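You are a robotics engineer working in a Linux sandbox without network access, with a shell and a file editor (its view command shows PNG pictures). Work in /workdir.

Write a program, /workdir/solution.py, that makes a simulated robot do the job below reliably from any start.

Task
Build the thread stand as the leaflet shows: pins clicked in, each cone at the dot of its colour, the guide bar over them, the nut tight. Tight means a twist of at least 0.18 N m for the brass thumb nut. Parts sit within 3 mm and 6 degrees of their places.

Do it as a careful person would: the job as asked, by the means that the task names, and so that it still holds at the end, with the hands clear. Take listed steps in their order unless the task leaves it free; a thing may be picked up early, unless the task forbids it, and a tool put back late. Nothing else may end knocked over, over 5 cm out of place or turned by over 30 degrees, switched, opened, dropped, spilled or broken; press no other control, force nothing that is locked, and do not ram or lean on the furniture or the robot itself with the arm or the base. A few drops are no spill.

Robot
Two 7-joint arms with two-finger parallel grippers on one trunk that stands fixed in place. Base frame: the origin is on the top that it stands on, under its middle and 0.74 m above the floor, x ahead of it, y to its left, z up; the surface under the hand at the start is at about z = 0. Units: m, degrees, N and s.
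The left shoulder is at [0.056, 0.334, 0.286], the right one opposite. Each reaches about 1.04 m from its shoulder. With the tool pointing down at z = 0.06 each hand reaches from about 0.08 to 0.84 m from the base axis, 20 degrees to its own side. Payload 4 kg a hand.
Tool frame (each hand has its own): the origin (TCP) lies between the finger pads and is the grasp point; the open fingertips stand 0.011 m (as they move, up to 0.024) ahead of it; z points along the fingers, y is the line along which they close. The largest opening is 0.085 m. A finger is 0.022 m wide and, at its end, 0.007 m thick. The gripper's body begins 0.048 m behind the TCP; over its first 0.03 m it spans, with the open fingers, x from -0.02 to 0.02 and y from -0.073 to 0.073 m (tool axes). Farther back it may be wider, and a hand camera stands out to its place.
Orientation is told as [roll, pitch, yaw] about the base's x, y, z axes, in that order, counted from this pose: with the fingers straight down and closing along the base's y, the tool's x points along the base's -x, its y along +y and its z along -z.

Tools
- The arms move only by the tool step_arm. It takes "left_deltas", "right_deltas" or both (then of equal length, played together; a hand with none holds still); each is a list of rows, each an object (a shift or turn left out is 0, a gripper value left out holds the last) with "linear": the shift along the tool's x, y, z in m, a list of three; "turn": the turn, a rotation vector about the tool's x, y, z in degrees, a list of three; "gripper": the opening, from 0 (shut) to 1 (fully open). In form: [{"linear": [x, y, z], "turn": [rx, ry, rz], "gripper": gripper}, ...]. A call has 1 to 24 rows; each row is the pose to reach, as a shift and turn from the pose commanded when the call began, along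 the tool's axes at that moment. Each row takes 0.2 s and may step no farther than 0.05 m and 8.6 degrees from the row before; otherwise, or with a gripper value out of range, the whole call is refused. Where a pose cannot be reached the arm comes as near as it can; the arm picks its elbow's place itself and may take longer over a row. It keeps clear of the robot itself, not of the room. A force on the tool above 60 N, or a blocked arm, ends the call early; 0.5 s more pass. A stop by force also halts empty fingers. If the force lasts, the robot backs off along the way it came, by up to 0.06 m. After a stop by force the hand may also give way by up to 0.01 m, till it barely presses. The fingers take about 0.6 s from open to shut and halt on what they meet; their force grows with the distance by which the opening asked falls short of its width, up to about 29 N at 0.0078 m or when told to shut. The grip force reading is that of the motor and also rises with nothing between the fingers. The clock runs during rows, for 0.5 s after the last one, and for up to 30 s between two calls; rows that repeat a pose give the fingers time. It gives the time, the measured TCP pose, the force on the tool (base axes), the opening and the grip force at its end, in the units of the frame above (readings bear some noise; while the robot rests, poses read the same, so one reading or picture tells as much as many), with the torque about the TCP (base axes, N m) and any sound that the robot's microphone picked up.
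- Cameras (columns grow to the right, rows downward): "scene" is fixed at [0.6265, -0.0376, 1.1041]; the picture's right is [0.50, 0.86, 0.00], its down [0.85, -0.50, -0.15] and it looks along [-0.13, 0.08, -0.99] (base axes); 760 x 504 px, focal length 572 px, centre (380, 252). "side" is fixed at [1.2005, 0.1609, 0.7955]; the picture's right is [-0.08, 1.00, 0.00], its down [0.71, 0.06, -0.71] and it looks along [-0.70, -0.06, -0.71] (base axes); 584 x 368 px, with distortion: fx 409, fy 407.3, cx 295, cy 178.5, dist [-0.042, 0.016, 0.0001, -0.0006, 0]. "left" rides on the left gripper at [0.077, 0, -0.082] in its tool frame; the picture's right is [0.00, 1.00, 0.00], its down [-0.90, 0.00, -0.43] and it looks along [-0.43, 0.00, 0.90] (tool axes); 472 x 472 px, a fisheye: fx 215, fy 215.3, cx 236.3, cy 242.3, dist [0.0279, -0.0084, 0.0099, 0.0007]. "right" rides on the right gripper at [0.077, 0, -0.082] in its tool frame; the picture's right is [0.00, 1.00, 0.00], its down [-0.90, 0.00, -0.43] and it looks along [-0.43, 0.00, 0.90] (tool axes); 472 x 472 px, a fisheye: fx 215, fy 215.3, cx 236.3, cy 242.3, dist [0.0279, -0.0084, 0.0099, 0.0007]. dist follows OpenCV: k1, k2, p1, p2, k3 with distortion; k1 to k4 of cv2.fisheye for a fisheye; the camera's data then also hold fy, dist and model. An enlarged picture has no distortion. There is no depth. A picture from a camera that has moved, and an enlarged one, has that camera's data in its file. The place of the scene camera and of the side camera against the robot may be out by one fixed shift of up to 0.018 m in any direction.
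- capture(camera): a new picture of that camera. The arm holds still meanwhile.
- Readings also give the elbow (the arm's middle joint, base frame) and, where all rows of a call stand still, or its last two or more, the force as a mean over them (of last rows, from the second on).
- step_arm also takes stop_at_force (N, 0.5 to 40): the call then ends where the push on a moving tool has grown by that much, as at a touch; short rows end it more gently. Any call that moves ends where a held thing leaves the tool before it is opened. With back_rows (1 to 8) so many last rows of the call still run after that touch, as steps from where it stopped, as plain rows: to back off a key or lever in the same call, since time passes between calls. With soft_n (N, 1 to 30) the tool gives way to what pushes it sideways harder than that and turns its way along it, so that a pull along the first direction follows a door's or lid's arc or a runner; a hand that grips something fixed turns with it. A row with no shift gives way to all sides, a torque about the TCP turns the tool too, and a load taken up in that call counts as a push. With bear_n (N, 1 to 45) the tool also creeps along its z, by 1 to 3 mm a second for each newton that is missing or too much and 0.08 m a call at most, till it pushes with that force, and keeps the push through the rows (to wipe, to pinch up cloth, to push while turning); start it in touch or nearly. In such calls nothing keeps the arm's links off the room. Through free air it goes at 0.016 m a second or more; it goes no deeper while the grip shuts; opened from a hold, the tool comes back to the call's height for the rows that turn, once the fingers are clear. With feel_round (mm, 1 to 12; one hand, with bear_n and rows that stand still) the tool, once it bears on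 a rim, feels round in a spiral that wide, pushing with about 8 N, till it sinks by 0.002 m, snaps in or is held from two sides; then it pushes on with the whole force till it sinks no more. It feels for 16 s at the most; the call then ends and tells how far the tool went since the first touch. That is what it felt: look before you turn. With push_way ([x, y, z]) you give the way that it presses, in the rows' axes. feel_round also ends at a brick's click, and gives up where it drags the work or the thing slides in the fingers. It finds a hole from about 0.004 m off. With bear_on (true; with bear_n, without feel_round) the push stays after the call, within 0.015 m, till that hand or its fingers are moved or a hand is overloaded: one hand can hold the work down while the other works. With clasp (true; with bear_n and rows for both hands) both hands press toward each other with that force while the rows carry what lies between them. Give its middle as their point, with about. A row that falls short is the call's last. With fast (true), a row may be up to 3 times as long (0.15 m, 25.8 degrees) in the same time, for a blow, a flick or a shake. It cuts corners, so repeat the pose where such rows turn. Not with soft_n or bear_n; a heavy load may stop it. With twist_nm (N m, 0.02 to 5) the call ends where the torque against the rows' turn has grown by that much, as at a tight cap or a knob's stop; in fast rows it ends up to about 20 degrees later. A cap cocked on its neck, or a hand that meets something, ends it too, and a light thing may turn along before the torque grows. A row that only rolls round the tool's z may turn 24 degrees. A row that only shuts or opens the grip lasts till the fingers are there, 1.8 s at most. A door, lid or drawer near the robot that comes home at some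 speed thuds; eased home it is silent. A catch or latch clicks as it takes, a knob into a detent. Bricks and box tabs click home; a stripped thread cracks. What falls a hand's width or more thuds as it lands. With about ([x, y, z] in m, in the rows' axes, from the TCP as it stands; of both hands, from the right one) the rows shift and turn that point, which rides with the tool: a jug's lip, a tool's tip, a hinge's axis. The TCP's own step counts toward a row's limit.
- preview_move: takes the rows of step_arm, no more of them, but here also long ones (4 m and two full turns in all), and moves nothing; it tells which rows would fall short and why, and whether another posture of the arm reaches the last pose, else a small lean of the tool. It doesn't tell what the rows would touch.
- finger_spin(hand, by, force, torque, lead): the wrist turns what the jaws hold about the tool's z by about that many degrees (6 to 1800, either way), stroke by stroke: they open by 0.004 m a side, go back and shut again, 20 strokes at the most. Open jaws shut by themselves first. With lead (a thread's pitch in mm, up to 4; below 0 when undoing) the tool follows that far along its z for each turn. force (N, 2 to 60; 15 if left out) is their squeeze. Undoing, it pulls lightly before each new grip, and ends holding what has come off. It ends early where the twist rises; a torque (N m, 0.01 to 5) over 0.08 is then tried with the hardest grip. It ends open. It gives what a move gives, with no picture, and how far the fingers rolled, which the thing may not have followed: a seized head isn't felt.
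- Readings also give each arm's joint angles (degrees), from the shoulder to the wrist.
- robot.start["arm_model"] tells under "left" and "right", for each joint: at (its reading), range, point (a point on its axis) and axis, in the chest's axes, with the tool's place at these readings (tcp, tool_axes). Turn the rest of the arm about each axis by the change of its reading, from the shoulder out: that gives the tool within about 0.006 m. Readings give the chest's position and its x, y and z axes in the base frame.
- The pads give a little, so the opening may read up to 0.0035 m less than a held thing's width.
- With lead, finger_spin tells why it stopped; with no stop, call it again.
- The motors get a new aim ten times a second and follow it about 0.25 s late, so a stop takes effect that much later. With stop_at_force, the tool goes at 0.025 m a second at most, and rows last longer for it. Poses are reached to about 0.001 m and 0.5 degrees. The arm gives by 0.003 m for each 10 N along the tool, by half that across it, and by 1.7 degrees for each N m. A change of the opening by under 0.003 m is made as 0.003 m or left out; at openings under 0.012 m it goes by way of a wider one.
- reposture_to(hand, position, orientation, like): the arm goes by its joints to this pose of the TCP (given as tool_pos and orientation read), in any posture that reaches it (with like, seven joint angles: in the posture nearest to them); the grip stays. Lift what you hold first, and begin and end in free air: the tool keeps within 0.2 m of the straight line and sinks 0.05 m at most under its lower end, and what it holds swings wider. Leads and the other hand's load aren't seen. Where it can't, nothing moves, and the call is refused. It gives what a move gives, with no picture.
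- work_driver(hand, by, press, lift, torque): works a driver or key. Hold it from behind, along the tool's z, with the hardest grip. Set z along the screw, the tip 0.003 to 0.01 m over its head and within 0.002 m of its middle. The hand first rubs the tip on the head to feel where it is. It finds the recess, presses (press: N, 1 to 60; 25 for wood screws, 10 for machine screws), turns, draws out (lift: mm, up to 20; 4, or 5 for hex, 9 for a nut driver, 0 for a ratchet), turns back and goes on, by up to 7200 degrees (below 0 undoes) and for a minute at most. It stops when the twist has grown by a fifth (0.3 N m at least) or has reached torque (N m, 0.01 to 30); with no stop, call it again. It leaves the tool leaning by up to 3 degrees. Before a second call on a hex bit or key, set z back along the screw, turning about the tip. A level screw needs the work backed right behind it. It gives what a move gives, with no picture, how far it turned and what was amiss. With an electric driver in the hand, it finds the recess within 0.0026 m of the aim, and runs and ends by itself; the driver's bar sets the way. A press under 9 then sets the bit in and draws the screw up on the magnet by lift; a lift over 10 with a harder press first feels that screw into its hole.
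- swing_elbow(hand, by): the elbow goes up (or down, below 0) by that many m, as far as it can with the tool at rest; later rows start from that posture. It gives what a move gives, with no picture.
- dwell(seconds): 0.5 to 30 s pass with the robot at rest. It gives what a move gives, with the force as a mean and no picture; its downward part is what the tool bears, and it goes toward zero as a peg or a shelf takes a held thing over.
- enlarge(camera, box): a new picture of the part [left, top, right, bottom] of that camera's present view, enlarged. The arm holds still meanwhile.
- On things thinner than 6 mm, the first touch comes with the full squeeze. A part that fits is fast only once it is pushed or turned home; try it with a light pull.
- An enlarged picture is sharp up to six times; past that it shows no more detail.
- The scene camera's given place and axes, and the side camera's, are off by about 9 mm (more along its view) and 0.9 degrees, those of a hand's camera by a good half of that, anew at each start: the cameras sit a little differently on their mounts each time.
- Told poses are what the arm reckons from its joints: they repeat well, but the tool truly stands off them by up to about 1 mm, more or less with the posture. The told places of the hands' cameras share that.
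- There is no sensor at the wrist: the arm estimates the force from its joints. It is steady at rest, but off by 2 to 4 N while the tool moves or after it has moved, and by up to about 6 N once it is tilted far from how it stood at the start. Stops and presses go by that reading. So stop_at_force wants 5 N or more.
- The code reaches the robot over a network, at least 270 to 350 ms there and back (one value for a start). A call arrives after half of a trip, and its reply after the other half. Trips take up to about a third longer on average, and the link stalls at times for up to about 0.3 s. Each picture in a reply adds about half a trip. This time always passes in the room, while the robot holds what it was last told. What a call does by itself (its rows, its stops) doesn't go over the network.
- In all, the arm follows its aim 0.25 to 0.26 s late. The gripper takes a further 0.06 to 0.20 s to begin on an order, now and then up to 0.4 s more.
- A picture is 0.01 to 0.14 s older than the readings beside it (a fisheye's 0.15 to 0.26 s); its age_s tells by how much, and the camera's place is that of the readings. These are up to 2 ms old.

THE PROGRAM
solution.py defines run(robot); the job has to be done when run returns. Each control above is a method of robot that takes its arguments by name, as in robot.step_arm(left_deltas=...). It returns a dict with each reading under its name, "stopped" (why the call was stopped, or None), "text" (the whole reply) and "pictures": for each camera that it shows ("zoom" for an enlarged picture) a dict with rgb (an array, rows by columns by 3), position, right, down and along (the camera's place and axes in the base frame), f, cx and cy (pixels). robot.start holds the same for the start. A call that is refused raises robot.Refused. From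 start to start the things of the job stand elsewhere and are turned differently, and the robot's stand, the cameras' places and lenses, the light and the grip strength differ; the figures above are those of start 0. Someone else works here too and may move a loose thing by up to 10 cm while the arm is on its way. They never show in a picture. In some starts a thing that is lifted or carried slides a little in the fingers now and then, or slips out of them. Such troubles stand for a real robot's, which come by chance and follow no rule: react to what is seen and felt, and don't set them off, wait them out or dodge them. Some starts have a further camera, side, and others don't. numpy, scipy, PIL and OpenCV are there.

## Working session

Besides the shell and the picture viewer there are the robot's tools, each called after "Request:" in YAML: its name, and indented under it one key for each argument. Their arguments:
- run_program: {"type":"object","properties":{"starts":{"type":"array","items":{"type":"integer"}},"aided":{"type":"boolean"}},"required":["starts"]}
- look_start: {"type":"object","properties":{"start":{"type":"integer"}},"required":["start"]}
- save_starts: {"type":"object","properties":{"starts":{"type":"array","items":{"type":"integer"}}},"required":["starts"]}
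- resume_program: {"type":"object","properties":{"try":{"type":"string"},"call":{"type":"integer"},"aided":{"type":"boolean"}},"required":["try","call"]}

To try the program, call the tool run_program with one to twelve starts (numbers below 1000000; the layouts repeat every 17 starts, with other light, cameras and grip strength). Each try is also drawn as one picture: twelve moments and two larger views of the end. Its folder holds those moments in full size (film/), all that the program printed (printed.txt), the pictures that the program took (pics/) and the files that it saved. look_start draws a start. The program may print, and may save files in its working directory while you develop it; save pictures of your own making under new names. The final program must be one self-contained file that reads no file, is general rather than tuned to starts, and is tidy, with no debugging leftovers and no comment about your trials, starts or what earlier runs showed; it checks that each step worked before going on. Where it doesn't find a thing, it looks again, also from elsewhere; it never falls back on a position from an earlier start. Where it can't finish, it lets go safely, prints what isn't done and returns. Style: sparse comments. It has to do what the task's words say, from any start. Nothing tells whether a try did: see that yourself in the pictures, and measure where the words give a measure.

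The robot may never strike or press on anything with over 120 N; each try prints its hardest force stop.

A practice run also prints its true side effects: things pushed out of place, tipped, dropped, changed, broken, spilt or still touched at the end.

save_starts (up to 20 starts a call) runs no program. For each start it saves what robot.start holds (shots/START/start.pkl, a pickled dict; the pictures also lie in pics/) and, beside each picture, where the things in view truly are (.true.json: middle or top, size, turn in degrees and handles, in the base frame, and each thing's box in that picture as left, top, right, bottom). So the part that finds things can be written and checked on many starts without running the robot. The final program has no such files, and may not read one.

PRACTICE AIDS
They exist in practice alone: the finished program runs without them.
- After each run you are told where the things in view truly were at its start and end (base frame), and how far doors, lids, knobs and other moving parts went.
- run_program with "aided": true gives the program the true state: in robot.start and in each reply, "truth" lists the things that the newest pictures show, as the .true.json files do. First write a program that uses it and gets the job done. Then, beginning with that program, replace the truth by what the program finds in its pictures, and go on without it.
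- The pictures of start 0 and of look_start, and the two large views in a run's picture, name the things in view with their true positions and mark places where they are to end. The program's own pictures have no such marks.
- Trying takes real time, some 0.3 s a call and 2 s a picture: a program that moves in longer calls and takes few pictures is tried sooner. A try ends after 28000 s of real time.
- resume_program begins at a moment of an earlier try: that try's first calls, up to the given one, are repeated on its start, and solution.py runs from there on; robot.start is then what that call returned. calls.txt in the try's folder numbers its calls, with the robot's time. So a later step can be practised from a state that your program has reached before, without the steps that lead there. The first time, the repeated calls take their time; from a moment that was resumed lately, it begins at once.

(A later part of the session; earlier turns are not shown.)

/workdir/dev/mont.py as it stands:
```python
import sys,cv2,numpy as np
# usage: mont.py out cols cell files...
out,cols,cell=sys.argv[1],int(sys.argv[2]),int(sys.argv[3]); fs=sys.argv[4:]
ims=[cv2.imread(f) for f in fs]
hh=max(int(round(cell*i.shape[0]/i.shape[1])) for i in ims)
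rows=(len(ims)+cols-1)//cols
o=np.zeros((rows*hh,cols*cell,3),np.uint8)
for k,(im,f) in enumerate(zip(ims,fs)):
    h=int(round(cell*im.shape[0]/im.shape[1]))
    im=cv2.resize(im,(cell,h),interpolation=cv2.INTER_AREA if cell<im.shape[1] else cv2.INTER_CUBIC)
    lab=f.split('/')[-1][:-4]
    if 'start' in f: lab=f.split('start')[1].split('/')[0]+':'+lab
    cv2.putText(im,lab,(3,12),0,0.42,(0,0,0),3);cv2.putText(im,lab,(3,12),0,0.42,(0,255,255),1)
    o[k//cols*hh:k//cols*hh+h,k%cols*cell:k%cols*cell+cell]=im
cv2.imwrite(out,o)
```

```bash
        return max(options, key=lambda option: option[0])[1:]

    def survey_seat(self, step):
        """Measures the base, and the pin or mast that takes the part; False if the base is gone."""
        arm, cell, base, host = self.arm, self.cell, self.cell.base, step.host

        def fit_base():
            view = arm.look(base.pose(BASE_MARKS), 0.03)
            return view.fit(BASE, base.pose, [3 * MM, 3 * MM, 0.7 * MM, 0, 0, 1], 3 * MM, cell.others(base))

        fit = fit_base()
        if not fit.good(0.7, 0.1):
            fit = fit_base() if cell.refind(arm, base) else fit
        if not fit.good(0.6, 0.1):
            return False
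        base.put(fit.pose)
        if host is not base:
            part = STUD if step.thing.part is NUT else host.part
            view = arm.look(step.mouth([[0, 0, 0], [0, 0, -0.02]]), 0.015)
            foot = host.pose
            leans = [foot * Pose([0, 0, 0], rot((1, 0, 0), a) @ rot((0, 1, 0), b))
                     for a in sorted(np.arange(-1.2, 1.3, 0.15), key=abs) for b in sorted(np.arange(-1.2, 1.3, 0.15), key=abs)]
            fit = view.best_of(part, leans, [0.1 * MM, 0.1 * MM, 0.2 * MM, 0.5, 0.5, 0], cell.others(host), most=3)
            if fit.good(0.55, 0.15):
                host.put(fit.pose, base)
        return True

    def bring(self, step):
        """Carries the part to just over its seat; gives the tool's pose with the part at the mouth."""
        arm, thing = self.arm, step.thing
        for _ in range(4):
            pose, spin = self.vantage(step)
            expected = step.mouth.p
            arm.travel(pose)
            if not self.survey_seat(step):
                self.cell.seek(self.cell.base)
            elif np.linalg.norm(step.mouth.p - expected) < 0.01:
                break
        else:
            raise Trouble("the base could not be made out")
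        self.gauge()
        yaw = step.mouth.yaw + spin if thing.part.period else thing.pose.yaw
        goal = upright(step.mouth.p, yaw) * thing.local.inv()
        arm.reach(goal.raised(0.018))
        arm.reach(goal.raised(0.008))
        return goal

    def enter(self, step, goal):
        """Lowers the part until it is in its seat, trying round about where it meets the rim."""
        arm, thing = self.arm, step.thing

        def depth():
            return step.mouth.p[2] - thing.pose.p[2]

        for peck in PECKS:
            pose = goal.moved(rot(UP, split(goal)[0]) @ [*peck, 0])
            arm.reach(pose.raised(3 * MM), 4 * MM)
            arm.slide(pose.raised(-4.5 * MM), 1.3 * MM, stop_at_force=9)
            if depth() > 2.3 * MM:
                break
            arm.slide(arm.commanded.raised(3 * MM))
        else:
            arm.reach(goal.raised(MM))
            arm.bear(8, 3, feel_round=4)
            if depth() < 2.3 * MM:
                raise Trouble(f"the {thing} did not go in")
        if thing.part is NUT:
            return
        short = 5.5 * MM if thing.part is PIN else 2 * MM
        for _ in range(3):
            home = arm.commanded.moved(step.seat.p - step.mouth.p + UP * (depth() - 1.5 * MM))
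            arm.slide(home, 4 * MM, stop_at_force=10)
            if depth() > step.way.entry - short:
                return
        raise Trouble(f"the {thing} jammed")

    def release(self, step):
        arm, thing = self.arm, step.thing
        arm.grip(step.way.opening)
        arm.held = None
        yaw = thing.pose.yaw
        if thing.part.period:
            yaw = step.seat.yaw + wrap(yaw - step.seat.yaw, thing.part.period)
        thing.put(upright(step.seat.p, yaw), self.cell.base)

    def withdraw(self):
        arm = self.arm
        rises = [rise for rise in (HOVER, 0.06, 0.045) if arm.margin(arm.pose.raised(rise)) > 2]
        arm.reach(arm.pose.raised((rises or [0.03])[0]))

    def click(self, step):
        """Presses a pin on its top with the shut fingers until it clicks."""
        arm, top = self.arm, step.thing.pose([0, 0, PIN.top])
        poses = [tool_pose(top, spin, lean) * Pose([0, 0, -fingertip(0)]) for lean in (0, -12, 12, -25, 25) for spin in range(0, 360, 20)]
        merits = self.merit(arm, poses, 0, 0.03, [step.thing]) - [2 * abs(split(p)[1]) + p.gap(arm.pose)[1] / 20 for p in poses]
        pose = poses[merits.argmax()]
        arm.travel(pose.raised(0.025), 0)
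        arm.slide(pose.raised(-MM), 2 * MM, stop_at_force=8)
        for force in (28, 38, 45, 45):
            if "snap" not in self.cell.heard:
                arm.bear(force)
        arm.reach(pose.raised(0.03))
        arm.grip(step.way.opening)
        arm.reach(pose.raised(0.05))

    def tighten(self, step):
        """Runs the nut down and turns it until the wrist holds the twist."""
        arm, nut = self.arm, step.thing
        for _ in range(8):
            reply = arm.act("finger_spin", by=1800, lead=1.0, torque=0.25)
            arm.held = None
            if reply["stopped"]:
                break
        arm.grip(step.way.opening)
        for _ in range(14):
            bearing = arm.bearing(step.seat.p)
            yaw = bearing + np.clip((split(arm.pose)[0] - bearing) % 360, 60, 320)
            arm.reach(tool_pose(step.seat(step.way.grip), yaw))
            arm.grip(0)
            arm.play([arm.commanded * upright([0, 0, 0], turn) for turn in (1, 2, 3, 4, 5, 6, 6)])
            loaded = arm.reading("ft_torque")[2]
            arm.grip(step.way.opening)
            if loaded - arm.reading("ft_torque")[2] > TIGHT:
                return
        raise Trouble("the nut does not get tight")

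    def inspect(self, step):
        """Checks by a picture that the part is in its seat."""
        thing = step.thing
        play = 3 if thing.part is BAR else 0.5
        slack = [1.5 * MM, 1.5 * MM, 2 * MM, play, play, play] if thing.part in (BAR, NUT) else [0.3 * MM, 0.3 * MM, 3 * MM, play, play, play]
        view = self.arm.look(thing.points, 0.02)
        fit = view.fit(thing.part, thing.pose, slack, 5 * MM, self.cell.others(thing))
        if not fit.good(0.55, 0.2) or abs(fit.pose.p[2] - step.seat.p[2]) > 2.5 * MM:
            raise Trouble(f"the {thing} is not in its seat")
        if thing.part in (MAST, BAR, NUT):
            thing.put(fit.pose, self.cell.base)

    def mount(self, step):
        thing = step.thing
        self.fetch(step)
        self.cell.heard = ""
        self.enter(step, self.bring(step))
        if thing.part is PIN and "snap" not in self.cell.heard:
            self.arm.bear(18)
        if thing.part is NUT:
            self.tighten(step)
        self.release(step)
        self.withdraw()
        if thing.part is PIN and "snap" not in self.cell.heard:
            self.click(step)
        self.inspect(step)

    def build(self):
        cell = self.cell
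        cell.lift_hands()
        cell.survey()
        self.ready(self.arm)
        base, pins, mast = cell.base, cell.all(PIN), cell.all(MAST)[0]
        cones = {cone.colour: cone for cone in cell.all(CONE)}
        dots = max(cell.dot_votes, key=cell.dot_votes.count)
        steps = [Step(pin, base, hole - UP * WAYS[PIN].entry, base) for pin, hole in zip(pins, HOLES)]
        steps += [Step(holder, pin, UP * WAYS[PIN].entry, base) for holder, pin in zip(cell.all(HOLDER), pins)]
        steps += [Step(cones[dot], base, hole + UP * 5.5 * MM, base) for dot, hole in zip(dots, HOLES)]
        steps += [Step(mast, base, SOCKET - UP * WAYS[MAST].entry, base), Step(cell.all(BAR)[0], mast, UP * SHOULDER, base),
                  Step(cell.all(NUT)[0], mast, UP * (SHOULDER + BAR.top), base)]
        for step in steps:
            self.mount(step)
        for arm in cell.arms:
            arm.park()


def run(robot):
    Job(robot).build()
EOF
cat > dev/debug.py <<'EOF'


# ---- development only ----
import json, time, traceback, sys, functools
np.set_printoptions(precision=2, suppress=True, linewidth=200)
LOG = open('log.txt', 'w', buffering=1)
CALLS = [0]; CELL = [None]; DEPTH = [0]
def note(*what):
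    print(CALLS[0], f"{CELL[0].reply['time_s']:.0f}s" if CELL[0] else '', *[round(float(w), 3) if isinstance(w, float) else w for w in what], file=LOG)
_call = Cell.call
TRUTH = {}
def call(self, name, **k):
    CALLS[0] += 1; CELL[0] = self
    r = _call(self, name, **k)
    if 'left_tool_pos' in r:
        h = k.get('hand') or ('left' if 'left_deltas' in k else 'right')
        ex = [l.replace('the force on the tool changed by as much as was asked', 'FORCE')[:130].split('; the commanded')[0] for l in r['text'].split('\n') if not l.startswith(('time_s', 'left_', 'right_', 'chest', 'truth')) and 'joints allow' not in l]
        print('  c', CALLS[0], name[:9], h[0], len(k.get(h + '_deltas', [])), {a: b for a, b in k.items() if 'deltas' not in a and a not in ('hand', 'like', 'position', 'orientation', 'push_way')} or '',
              r[h + '_tool_pos'], r[h + '_orientation'], 'F', r[h + '_contact_force'], 'Tz', r[h + '_ft_torque'][2], 'o', r[h + '_opening'], round(r[h + '_finger_force']),
              'q', *[round(q) for q in r[h + '_joint angles']], ex or '', file=LOG)
    return r
Cell.call = call
def show(view, things, name, others=()):
    im = np.ascontiguousarray(view.picture['rgb'][..., ::-1]).copy()
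    for part, pose in things:
        e = part.edges_from(pose.inv()(view.camera.p)); P = pose(e[:, :3]); fr = view.free(P, Thing(part, pose), others)
        for u in view.project(P[fr]): cv2.circle(im, (int((u[0] - .5) * 16), int((u[1] - .5) * 16)), 9, (0, 255, 0), -1, cv2.LINE_AA, 4)
    cv2.imwrite(f'v{CALLS[0]:03d}_{name}.jpg', im)
def _vision(name):
    f = getattr(View, name)
    def g(self, part, first, *a, **k):
        DEPTH[0] += 1
        try: r = f(self, part, first, *a, **k)
        finally: DEPTH[0] -= 1
        if not DEPTH[0]:
            who = sys._getframe(1).f_code.co_name
            if who == '<genexpr>': who = 'gen'
            fits = r if isinstance(r, list) else [r]
            was = first[0] if isinstance(first, list) else first
            for x in fits[:1 if who != 'spot' else 4]:
                d = (x.pose.p - was.p) / MM if isinstance(was, Pose) else x.pose.p / MM if who == 'spot' else (x.pose.p - np.array(was)) / MM
                note('   ', who, name, part.name, d, turn_of(x.pose.R @ was.R.T) if isinstance(was, Pose) else round(x.pose.yaw, 1), 'sup', round(x.support, 2), 'seen', round(x.seen, 2))
            if not fits: note('   ', who, name, part.name, 'nothing')
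            if who != 'gen': show(self, [(part, x.pose) for x in fits[:1]], who + '_' + name[:3] + '_' + part.name[:4])
        return r
    setattr(View, name, g)
for _n in ('fit', 'find', 'best_of'): _vision(_n)
def _step(cls, name):
    f = getattr(cls, name)
    def g(self, *a, **k):
        what = [str(x.thing) if isinstance(x, Step) else str(x) if isinstance(x, Thing) else x.hand if isinstance(x, Arm) else '' for x in a]
        if name in ('mount', 'seek', 'click', 'recover', 'calibrate'): note('==' if name == 'mount' else '->', name, *what)
        try: r = f(self, *a, **k)
        except Trouble as t:
            if not getattr(t, 'told', 0): note('!! TROUBLE in', name, t); t.told = 1
            raise
        if name == 'plan': note('  plan', r[0].hand, np.round(split(a[0].thing.pose * r[1])), a[0].thing.pose.p / MM)
        if name == 'enter': note('  entered', (a[0].thing.pose.p - a[0].seat.p) / MM, round(a[0].thing.pose.tilt, 1), 'F', self.arm.reading('contact_force'))
        if name == 'calibrate': note('  calibrated', a[0].correction[:3] / MM, np.degrees(a[0].correction[3:]), self.base.pose.p / MM, self.base.pose.yaw, set(self.dot_votes))
        if name in ('survey', 'seek'):
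            for t in (self.things if name == 'survey' else a[:1]): note('  at', t, t.pose.p / MM, round(t.pose.yaw), 'tilt', round(t.pose.tilt))
        return r
    setattr(cls, name, g)
for _n in ('mount', 'plan', 'fetch', 'bring', 'enter', 'click', 'tighten', 'inspect', 'withdraw', 'recover', 'build'):
    if hasattr(Job, _n): _step(Job, _n)
for _n in ('survey', 'seek', 'calibrate'): _step(Cell, _n)
EOF
dev/mk.sh debug
```

```text
(no output)
```

Request:
run_program:
  starts: [1,2]

```text
start 1: the program crashed; ended at 347 s after 175 calls; force stops 0; side effects: none; picture: runs/013_start1/film.png
truly, at the start (base frame, m): thread stand base middle [0.389, 0.134, 0.024], turned 84.0 degrees; cone holder middle [0.463, 0.331, 0.025], turned 140.0 degrees; red thread cone middle [0.74, 0.349, 0.053], turned 170.0 degrees; cone holder middle [0.637, 0.154, 0.025], turned -40.0 degrees; yellow thread cone middle [0.518, 0.406, 0.053], turned 102.0 degrees; cone holder middle [0.766, 0.234, 0.025], turned -13.0 degrees; blue thread cone middle [0.552, 0.233, 0.053], turned 32.0 degrees; square mast middle [0.377, -0.115, 0.127], turned 49.0 degrees; thread guide bar middle [0.228, -0.069, 0.019], turned 63.0 degrees; spool pin middle [0.281, -0.226, 0.051], turned 49.0 degrees; spool pin middle [0.311, -0.191, 0.051], turned 49.0 degrees; spool pin middle [0.342, -0.155, 0.051], turned 49.0 degrees; brass thumb nut middle [0.45, -0.043, 0.008], turned 149.0 degrees; pin block middle [0.33, -0.169, 0.013], turned 49.0 degrees; wooden rest middle [0.235, -0.073, 0.007], turned 63.0 degrees; black thread cone middle [0.647, 0.315, 0.053], turned 45.0 degrees
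truly, at the end (base frame, m): thread stand base middle [0.389, 0.134, 0.024], turned 84.0 degrees; cone holder middle [0.399, 0.054, 0.045], turned 137.0 degrees; red thread cone middle [0.74, 0.349, 0.053], turned 170.0 degrees; cone holder middle [0.407, 0.132, 0.045], turned -75.0 degrees; yellow thread cone middle [0.518, 0.406, 0.053], turned 102.0 degrees; cone holder middle [0.416, 0.209, 0.045], turned -129.0 degrees; blue thread cone middle [0.552, 0.233, 0.053], turned 32.0 degrees; square mast middle [0.376, -0.114, 0.127], turned 49.0 degrees; thread guide bar middle [0.228, -0.069, 0.019], turned 63.0 degrees; spool pin middle [0.4, 0.054, 0.051], turned -97.0 degrees; spool pin middle [0.407, 0.132, 0.051], turned 24.0 degrees; spool pin middle [0.416, 0.209, 0.051], turned -136.0 degrees; brass thumb nut middle [0.45, -0.043, 0.008], turned 149.0 degrees; black thread cone middle [0.647, 0.315, 0.053], turned 45.0 degrees; thread stand leaflet middle [0.391, 0.544, 0.133], turned 49.0 degrees
Traceback (most recent call last):
  File "solution.py", line 1327, in run
    Job(robot).build()
    ~~~~~~~~~~~~~~~~^^
  File "solution.py", line 1380, in g
    try: r = f(self, *a, **k)
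             ~^^^^^^^^^^^^^^^
  File "solution.py", line 1321, in build
    self.mount(step)
    ~~~~~~~~~~^^^^^^
  File "solution.py", line 1380, in g
    try: r = f(self, *a, **k)
             ~^^^^^^^^^^^^^^^
  File "solution.py", line 1294, in mount
    self.fetch(step)
    ~~~~~~~~~~^^^^^^
  File "solution.py", line 1380, in g
    try: r = f(self, *a, **k)
             ~^^^^^^^^^^^^^^^
  File "solution.py", line 1098, in fetch
    raise Trouble(f"the {thing} is not between the fingers")
<run_path>.Trouble: the red cone is not between the fingers

start 2: the program crashed; ended at 534 s after 283 calls; force stops 0; side effects: stand guide is still touched; picture: runs/013_start2/film.png
truly, at the start (base frame, m): thread stand base middle [0.325, 0.105, 0.024], turned 54.0 degrees; cone holder middle [0.618, 0.068, 0.025], turned 175.0 degrees; red thread cone middle [0.747, 0.415, 0.053], turned -89.0 degrees; cone holder middle [0.841, 0.362, 0.025], turned 17.0 degrees; yellow thread cone middle [0.499, 0.266, 0.053], turned -73.0 degrees; cone holder middle [0.673, 0.221, 0.025], turned 99.0 degrees; blue thread cone middle [0.54, 0.011, 0.053], turned 141.0 degrees; square mast middle [0.418, -0.099, 0.127], turned 33.0 degrees; thread guide bar middle [0.129, -0.071, 0.019], turned 46.0 degrees; spool pin middle [0.295, -0.179, 0.051], turned 33.0 degrees; spool pin middle [0.334, -0.154, 0.051], turned 33.0 degrees; spool pin middle [0.374, -0.128, 0.051], turned 33.0 degrees; brass thumb nut middle [0.488, -0.041, 0.008], turned 140.0 degrees; black thread cone middle [0.612, 0.279, 0.053], turned 45.0 degrees; pin block middle [0.358, -0.139, 0.013], turned 33.0 degrees; thread stand leaflet middle [0.364, 0.5, 0.133], turned 42.0 degrees
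truly, at the end (base frame, m): thread stand base middle [0.325, 0.105, 0.024], turned 54.0 degrees; cone holder middle [0.295, 0.031, 0.045], turned 27.0 degrees; red thread cone middle [0.295, 0.03, 0.078], turned 5.0 degrees; cone holder middle [0.385, 0.157, 0.045], turned -129.0 degrees; yellow thread cone middle [0.342, 0.093, 0.078], turned 81.0 degrees; cone holder middle [0.341, 0.094, 0.045], turned 173.0 degrees; blue thread cone middle [0.387, 0.157, 0.078], turned 175.0 degrees; square mast middle [0.288, 0.131, 0.143], turned 144.0 degrees; thread guide bar middle [0.314, 0.113, 0.257], turned 54.0 degrees; spool pin middle [0.295, 0.03, 0.051], turned -137.0 degrees; spool pin middle [0.341, 0.094, 0.051], turned -159.0 degrees; spool pin middle [0.386, 0.157, 0.051], turned 124.0 degrees; brass thumb nut middle [0.488, -0.041, 0.008], turned 140.0 degrees; pin block middle [0.357, -0.137, 0.013], turned 33.0 degrees; wooden rest middle [0.134, -0.076, 0.007], turned 46.0 degrees; black thread cone middle [0.612, 0.279, 0.053], turned 45.0 degrees
Traceback (most recent call last):
  File "solution.py", line 1327, in run
    Job(robot).build()
    ~~~~~~~~~~~~~~~~^^
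  File "solution.py", line 1380, in g
    try: r = f(self, *a, **k)
             ~^^^^^^^^^^^^^^^
  File "solution.py", line 1321, in build
    self.mount(step)
    ~~~~~~~~~~^^^^^^
  File "solution.py", line 1380, in g
    try: r = f(self, *a, **k)
             ~^^^^^^^^^^^^^^^
  File "solution.py", line 1296, in mount
    self.enter(step, self.bring(step))
    ~~~~~~~~~~^^^^^^^^^^^^^^^^^^^^^^^^
  File "solution.py", line 1380, in g
    try: r = f(self, *a, **k)
             ~^^^^^^^^^^^^^^^
  File "solution.py", line 1228, in enter
    raise Trouble(f"the {thing} jammed")
<run_path>.Trouble: the guide bar jammed
```

```bash
cd /workdir && grep -v '^  c' runs/013_start1/log.txt | sed -n '12,200p' | grep -v calibrate\ f | cut -c1-150 | tail -75; echo; tail -32 runs/013_start2/log.txt | cut -c1-220
```

```text
6 19s   at pin [ 282.95 -208.43    6.  ] 49 tilt 0
6 19s   at pin [ 313.54 -172.75    6.  ] 49 tilt 0
6 19s   at pin [ 344.13 -137.07    6.  ] 49 tilt 0
6 19s   at mast [378.63 -96.83   4.  ] 49 tilt 0
6 19s   at red cone [741.56 366.95   0.  ] 0 tilt 0
6 19s   at black cone [648.51 333.01   0.  ] 0 tilt 0
6 19s   at yellow cone [519.95 423.78   0.  ] 0 tilt 0
6 19s   at cone holder [766.96 252.65   0.  ] 0 tilt 0
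6 19s -> calibrate left
27 75s   calibrated [-3.94  0.14 -2.02] [-0.09 -0.28  0.15] [406.93 132.2    1.05] 84.333 {('red', 'yellow', 'blue')}
27 75s == mount pin
27 75s   plan left [49.  0.] [ 280.81 -226.23    6.  ]
29 81s     refind find pin block [-0.69  0.65  0.67] 49.5 sup 0.94 seen 0.64
30 81s     sight fit pin [0.14 0.49 0.31] [-0.01 -0.14 -0.  ] sup 0.96 seen 0.69
33 87s     fetch fit pin [0.05 0.14 0.18] [-0.03  0.01  0.  ] sup 0.89 seen 0.69
38 102s     fit_base fit base [ 0.4  -0.17 -0.1 ] [-0.   -0.    0.08] sup 1.0 seen 0.97
39 102s     gauge fit pin [0.49 0.19 0.2 ] [0.1 0.  0. ] sup 0.77 seen 0.77
39 102s     gauge best_of pin [0.49 0.41 0.67] [-0.07  0.01 -0.  ] sup 0.76 seen 0.78
47 116s   entered [-0.16  0.35  3.14] 0.3 F [-0.9 -1.1  0.8]
52 122s     inspect fit pin [-0.53 -0.02 -0.08] [ 0.2  -0.03 -0.  ] sup 0.91 seen 0.73
52 122s == mount pin
52 122s   plan left [49.  0.] [ 310.75 -189.94    6.  ]
55 133s     refind find pin block [ 0.03 -0.4   1.02] 49.5 sup 0.94 seen 0.67
56 133s     sight fit pin [0.3  0.58 0.22] [-0.06 -0.1  -0.  ] sup 0.97 seen 0.69
59 139s     fetch fit pin [-0.02  0.32  0.23] [-0.05 -0.   -0.  ] sup 0.88 seen 0.69
64 151s     fit_base fit base [-0.5   0.68  0.21] [-0.   -0.   -0.01] sup 0.93 seen 0.89
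65 151s     gauge fit pin [-0.42  0.26  0.41] [-0.11 -0.04  0.  ] sup 0.73 seen 0.76
65 151s     gauge best_of pin [-0.6   0.14  0.85] [-0.04 -0.19  0.  ] sup 0.73 seen 0.77
70 160s   entered [ 0.73 -0.01  3.7 ] 0.4 F [ 1.1  0.5 -0.1]
75 167s     inspect fit pin [ 0.05  0.08 -0.02] [0.13 0.42 0.  ] sup 0.96 seen 0.73
75 167s == mount pin
75 167s   plan left [  9. -12.] [ 341.31 -154.6     6.  ]
79 175s     refind find pin block [-0.24  0.5   0.56] 49.3 sup 0.98 seen 0.79
80 175s     sight fit pin [0.31 0.04 0.28] [-0.09 -0.01  0.  ] sup 0.99 seen 0.69
83 181s     fetch fit pin [0.59 0.36 0.28] [-0.    0.11 -0.  ] sup 0.9 seen 0.65
88 195s     fit_base fit base [ 0.54 -1.36 -0.21] [-0.   -0.   -0.12] sup 0.91 seen 0.85
89 195s     gauge fit pin [ 0.16 -0.37  0.19] [ 0.15 -0.21  0.  ] sup 0.69 seen 0.79
89 195s     gauge best_of pin [ 0.38 -0.33  0.52] [0.12 0.01 0.  ] sup 0.71 seen 0.79
94 204s   entered [0.32 0.14 3.29] 0.3 F [ 0.   0.2 -0.4]
99 211s     inspect fit pin [-0.02  0.37 -0.69] [-0.07  0.27 -0.  ] sup 0.93 seen 0.71
99 211s == mount cone holder
99 211s   plan left [-160.  -12.] [462.44 330.78   0.  ]
103 217s     refind find cone holder [-0.43 -0.81  0.58] 0.0 sup 0.82 seen 0.85
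106 222s     fetch fit cone holder [-0.73 -0.34  0.41] [0.01 0.23 0.  ] sup 0.63 seen 0.84
111 232s     fit_base fit base [-0.19  0.58  0.22] [ 0.   -0.    0.03] sup 0.94 seen 0.78
112 232s     survey_seat best_of pin [-0.01  0.03 -0.06] [ 0.18 -0.03 -0.  ] sup 0.95 seen 0.73
113 232s     gauge fit cone holder [ 0.26 -0.44  0.35] [-0.07  0.03  0.  ] sup 0.72 seen 0.72
113 232s     gauge best_of cone holder [ 0.34 -0.42  0.34] [ 0.01 -0.07  0.  ] sup 0.73 seen 0.72
120 248s   entered [-0.43 -0.68  0.74] 0.2 F [-0.8  0.   7.3]
124 253s     inspect fit cone holder [-0.13 -0.11  1.29] [ 0.05 -0.13 -0.  ] sup 0.78 seen 0.75
124 253s == mount cone holder
124 253s   plan left [40.  0.] [636.55 155.09   0.  ]
129 264s     refind find cone holder [-0.01 -0.25  0.75] -0.0 sup 0.79 seen 0.85
132 269s     fetch fit cone holder [0.03 0.61 0.46] [ 0.16 -0.   -0.  ] sup 0.73 seen 0.83
138 279s     fit_base fit base [-0.24  0.73  0.09] [-0.   -0.   -0.01] sup 0.83 seen 0.71
139 279s     survey_seat best_of pin [ 0.01 -0.05 -0.04] [-0.01  0.4   0.  ] sup 0.97 seen 0.73
140 279s     gauge fit cone holder [-0.03  0.15  0.3 ] [-0.68 -0.36  0.  ] sup 0.81 seen 0.71
140 279s     gauge best_of cone holder [0.13 0.13 0.11] [-0.71 -0.32  0.  ] sup 0.8 seen 0.71
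145 292s   entered [ 0.25  0.3  -0.57] 0.0 F [0.7 0.4 1.1]
148 295s     inspect fit cone holder [-0.37 -0.26  0.23] [-0.03 -0.38  0.  ] sup 0.93 seen 0.75
148 295s == mount cone holder
148 295s   plan left [-200.   12.] [764.83 234.85   0.  ]
151 303s     refind find cone holder [-0.12 -1.42  0.49] 0.0 sup 0.95 seen 0.86
155 309s     fetch fit cone holder [-0.57  0.53  0.53] [ 0.05  0.15 -0.  ] sup 0.9 seen 0.83
159 319s     fit_base fit base [ 0.18 -0.51  0.57] [-0.   -0.    0.02] sup 0.97 seen 0.58
160 319s     survey_seat best_of pin [-0.01 -0.   -0.04] [-0.12  0.35  0.  ] sup 0.96 seen 0.73
161 319s     gauge fit cone holder [-0.73  0.08  0.69] [ 0.48  0.26 -0.  ] sup 0.82 seen 0.69
161 319s     gauge best_of cone holder [-0.79  0.09  0.73] [ 0.52  0.3  -0.  ] sup 0.82 seen 0.69
166 332s   entered [ 0.16 -0.12 -0.58] 0.1 F [-0.3  0.3  2.4]
169 335s     inspect fit cone holder [-0.14 -0.41 -0.24] [ 0.06 -0.35  0.01] sup 0.85 seen 0.75
169 335s == mount red cone
169 335s   plan left [ 40. -12.] [739.43 349.16   0.  ]
172 341s     refind find cone [-0.24 -0.53  0.8 ] -0.0 sup 0.83 seen 0.92
175 346s     fetch fit cone [-0.36  0.38  0.13] [-0.03  0.23 -0.  ] sup 0.42 seen 0.92
175 346s !! TROUBLE in fetch the red cone is not between the fingers

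  c 257 step_arm l 1  [0.2884, 0.1319, 0.2846] [0.2, 0.2, 144.3] F [-0.5, -0.7, -0.1] Tz -0.18 o 0.014 35 q 51 1 11 110 0 69 -4 
  c 258 step_arm l 1  [0.2873, 0.1313, 0.274] [0.2, 0.2, 144.3] F [0.0, -0.6, 0.5] Tz 0.03 o 0.014 34 q 51 1 10 112 0 67 -5 
  c 259 step_arm l 2  [0.2877, 0.1313, 0.2698] [0.2, 0.2, 144.3] F [0.4, -0.1, 0.7] Tz 0.0 o 0.014 35 q 51 2 10 112 0 66 -4 
  c 260 step_arm l 6 {'stop_at_force': 9} [0.2877, 0.1318, 0.2617] [0.1, 0.1, 144.3] F [0.5, 1.3, 1.0] Tz -0.08 o 0.014 35 q 51 2 10 113 -1 64 -4 
  c 261 step_arm l 7 {'stop_at_force': 10} [0.2877, 0.1321, 0.2383] [0.2, 0.1, 144.3] F [-0.5, -0.2, 2.1] Tz 0.17 o 0.014 35 q 50 4 10 116 -1 60 -4 
261 498s   entered [-0.58  0.04 -0.57] 0.2 F [-0.5 -0.2  2.1]
  c 262 step_arm l 2  [0.2877, 0.1321, 0.2383] [0.2, 0.2, 144.3] F [-0.5, -0.3, 2.6] Tz 0.18 o 0.036 0 q 50 4 10 116 -1 60 -4 
  c 263 step_arm l 5  [0.2875, 0.1318, 0.3186] [0.2, 0.3, 144.3] F [-0.1, -0.2, -0.3] Tz -0.09 o 0.036 0 q 50 -1 9 105 0 75 -5 
264 501s     inspect fit mast [-0.07 -0.07  0.64] [-0.06  0.01 -0.07] sup 0.89 seen 0.46
264 501s == mount guide bar
264 501s   plan left [-224.    0.] [110.13 -51.83  14.  ]
  c 265 step_arm l 15  [0.1324, -0.0725, 0.115] [-0.1, -0.3, 135.9] F [-0.1, -0.7, 2.8] Tz -0.13 o 0.046 0 q 76 28 -4 109 3 43 -38 
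266 506s     refind find guide bar [-2.79  2.48  0.38] 45.5 sup 0.99 seen 1.0
  c 267 step_arm l 1  [0.1294, -0.0703, 0.1007] [-0.1, -0.3, 135.9] F [-0.6, -0.3, 1.7] Tz 0.2 o 0.046 0 q 77 30 -4 111 3 40 -39 
  c 268 step_arm l 13 {'stop_at_force': 10} [0.1285, -0.0699, 0.0351] [0.1, 0.0, 135.4] F [0.3, -0.5, 1.2] Tz -0.01 o 0.046 0 q 78 37 -3 114 4 29 -39 
269 510s     fetch fit guide bar [-0.06  0.03  0.2 ] [-0.16 -0.21  0.  ] sup 0.99 seen 1.0
  c 270 step_arm l 2  [0.1286, -0.07, 0.0356] [0.2, 0.1, 135.4] F [0.3, -0.5, 1.2] Tz -0.01 o 0.024 35 q 78 37 -3 114 4 29 -39 
  c 271 step_arm l 4  [0.1289, -0.0698, 0.0654] [0.1, 0.0, 135.4] F [-0.3, -0.4, -0.6] Tz -0.29 o 0.024 35 q 78 33 -2 113 2 33 -37 
  c 272 step_arm l 24  [0.339, 0.1533, 0.3133] [0.0, -0.1, 144.2] F [-0.9, -0.5, 1.9] Tz 0.02 o 0.024 34 q 46 4 14 102 -1 75 5 
273 520s     fit_base fit base [ 0.25  0.15 -0.16] [-0.   -0.    0.04] sup 0.84 seen 0.54
274 520s     survey_seat best_of mast [-0.   -0.   -0.02] [-0.04  0.1   0.  ] sup 0.86 seen 0.17
275 520s     gauge fit guide bar [-0.22  0.23  0.15] [ 0.04  0.16 -0.21] sup 0.97 seen 1.0
275 520s     gauge best_of guide bar [-0.22  0.23  0.15] [ 0.04  0.16 -0.21] sup 0.97 seen 1.0
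  c 276 step_arm l 3  [0.3123, 0.1141, 0.3058] [-0.1, -0.1, 144.2] F [-0.4, 0.7, 0.8] Tz -0.03 o 0.024 35 q 50 4 10 103 -1 74 -4 
  c 277 step_arm l 1  [0.3115, 0.1149, 0.2959] [0.2, 0.0, 144.7] F [-0.2, -0.2, 0.7] Tz -0.04 o 0.024 35 q 50 4 10 104 -1 71 -4 
  c 278 step_arm l 1  [0.3136, 0.1149, 0.2946] [0.3, 0.1, 144.7] F [-0.5, 0.1, 1.0] Tz -0.18 o 0.024 35 q 50 4 11 104 -1 71 -3 
  c 279 step_arm l 2  [0.3133, 0.114, 0.29] [0.0, -0.1, 144.4] F [-0.2, -0.9, 1.3] Tz -0.12 o 0.024 35 q 50 5 10 105 -1 70 -3 
  c 280 step_arm l 6 {'stop_at_force': 9} [0.3134, 0.1152, 0.2832] [0.1, -0.1, 144.4] F [-0.5, -0.6, 1.5] Tz 0.07 o 0.024 35 q 50 5 10 106 -1 69 -3 
  c 281 step_arm l 5 {'stop_at_force': 10} [0.3127, 0.1145, 0.2742] [0.1, -0.1, 144.4] F [-0.3, 1.9, 1.5] Tz 0.07 o 0.024 35 q 49 6 10 107 -1 68 -3 ['stopped in row 5 (left hand): FORCE']
  c 282 step_arm l 3 {'stop_at_force': 10} [0.313, 0.1147, 0.2739] [0.1, -0.1, 144.4] F [0.0, 1.5, 1.0] Tz 0.04 o 0.024 35 q 49 6 10 107 -1 67 -3 ['stopped in row 3 (left hand): FORCE']
  c 283 step_arm l 3 {'stop_at_force': 10} [0.3139, 0.1139, 0.2731] [0.1, -0.1, 144.4] F [-0.5, 0.5, 0.5] Tz -0.02 o 0.024 35 q 49 6 10 107 -1 67 -3 ['stopped in row 3 (left hand): FORCE']
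283 534s !! TROUBLE in enter the guide bar jammed
```

```bash
cd /workdir && python3 dev/mont.py tmp/m.png 4 420 runs/013_start1/v{172,175,106}_*.jpg runs/013_start2/v{264,273,274}_*.jpg runs/013_start2/v275_gauge_fit*; ls runs/013_start2/film; grep -E "cone|TROUBLE" runs/013_start2/log.txt | grep -v holder | grep -E "sup" | cut -c1-140
```

```text
00_0s.png
01_36s.png
02_67s.png
03_87s.png
04_114s.png
05_154s.png
06_190s.png
07_238s.png
08_300s.png
09_353s.png
10_437s.png
11_534s.png
4 19s     spot find cone [490.06 255.5   -0.53] 0.0 sup 0.89 seen 0.94
4 19s     spot find cone [533.03   2.38  -0.33] 0.0 sup 0.88 seen 0.96
4 19s     spot find cone [602.07 269.83  -0.47] -0.0 sup 0.87 seen 0.94
4 19s     spot find cone [611.74  53.98   0.04] -0.0 sup 0.44 seen 0.95
5 19s     spot find cone [533.68   2.73  -0.31] 0.0 sup 0.79 seen 0.56
6 19s     spot find cone [735.52 405.06  -0.41] -0.0 sup 0.92 seen 0.94
6 19s     spot find cone [490.33 255.95  -0.38] 0.0 sup 0.92 seen 0.56
6 19s     spot find cone [602.61 270.07  -0.4 ] 0.0 sup 0.89 seen 0.57
6 19s     spot find cone [822.46 333.23   0.17] 0.0 sup 0.22 seen 0.94
180 350s     refind find cone [3.36 0.22 0.81] -0.0 sup 0.84 seen 0.93
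184 356s     fetch fit cone [-0.12  0.1   0.32] [-0.04 -0.1  -0.  ] sup 0.78 seen 0.92
192 371s     gauge fit cone [-0.09 -0.11  0.56] [-0.32 -0.05 -0.  ] sup 0.65 seen 0.88
192 371s     gauge best_of cone [ 0.94  4.3  -1.67] [ 2.8  -0.8   0.01] sup 0.65 seen 0.89
200 386s     inspect fit cone [-0.1   0.06  0.31] [-0.22 -0.03 -0.  ] sup 0.82 seen 0.92
205 397s     refind find cone [0.   0.83 1.11] -0.0 sup 0.8 seen 0.92
208 402s     fetch fit cone [0.3  0.27 0.45] [ 0.15  0.06 -0.  ] sup 0.77 seen 0.92
214 414s     gauge fit cone [ 0.16 -0.18 -0.02] [-0.06  0.2  -0.  ] sup 0.54 seen 0.88
214 414s     gauge best_of cone [-2.33  0.69 -1.55] [ 0.56  0.54 -0.  ] sup 0.63 seen 0.89
222 428s     inspect fit cone [ 0.13 -0.31 -0.35] [0.15 0.52 0.  ] sup 0.76 seen 0.92
227 440s     refind find cone [-1.8  -1.38  0.85] -0.0 sup 0.86 seen 0.92
230 445s     fetch fit cone [-0.03  0.31  0.36] [ 0.02 -0.07  0.  ] sup 0.83 seen 0.92
235 453s     gauge fit cone [ 0.08 -0.05  0.64] [ 0.11 -0.02 -0.  ] sup 0.76 seen 0.91
235 453s     gauge best_of cone [ 1.06  1.86 -0.01] [ 0.78 -0.28 -0.  ] sup 0.76 seen 0.92
244 468s     inspect fit cone [ 0.21 -0.14  0.86] [ 0.12  0.15 -0.  ] sup 0.71 seen 0.92
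```

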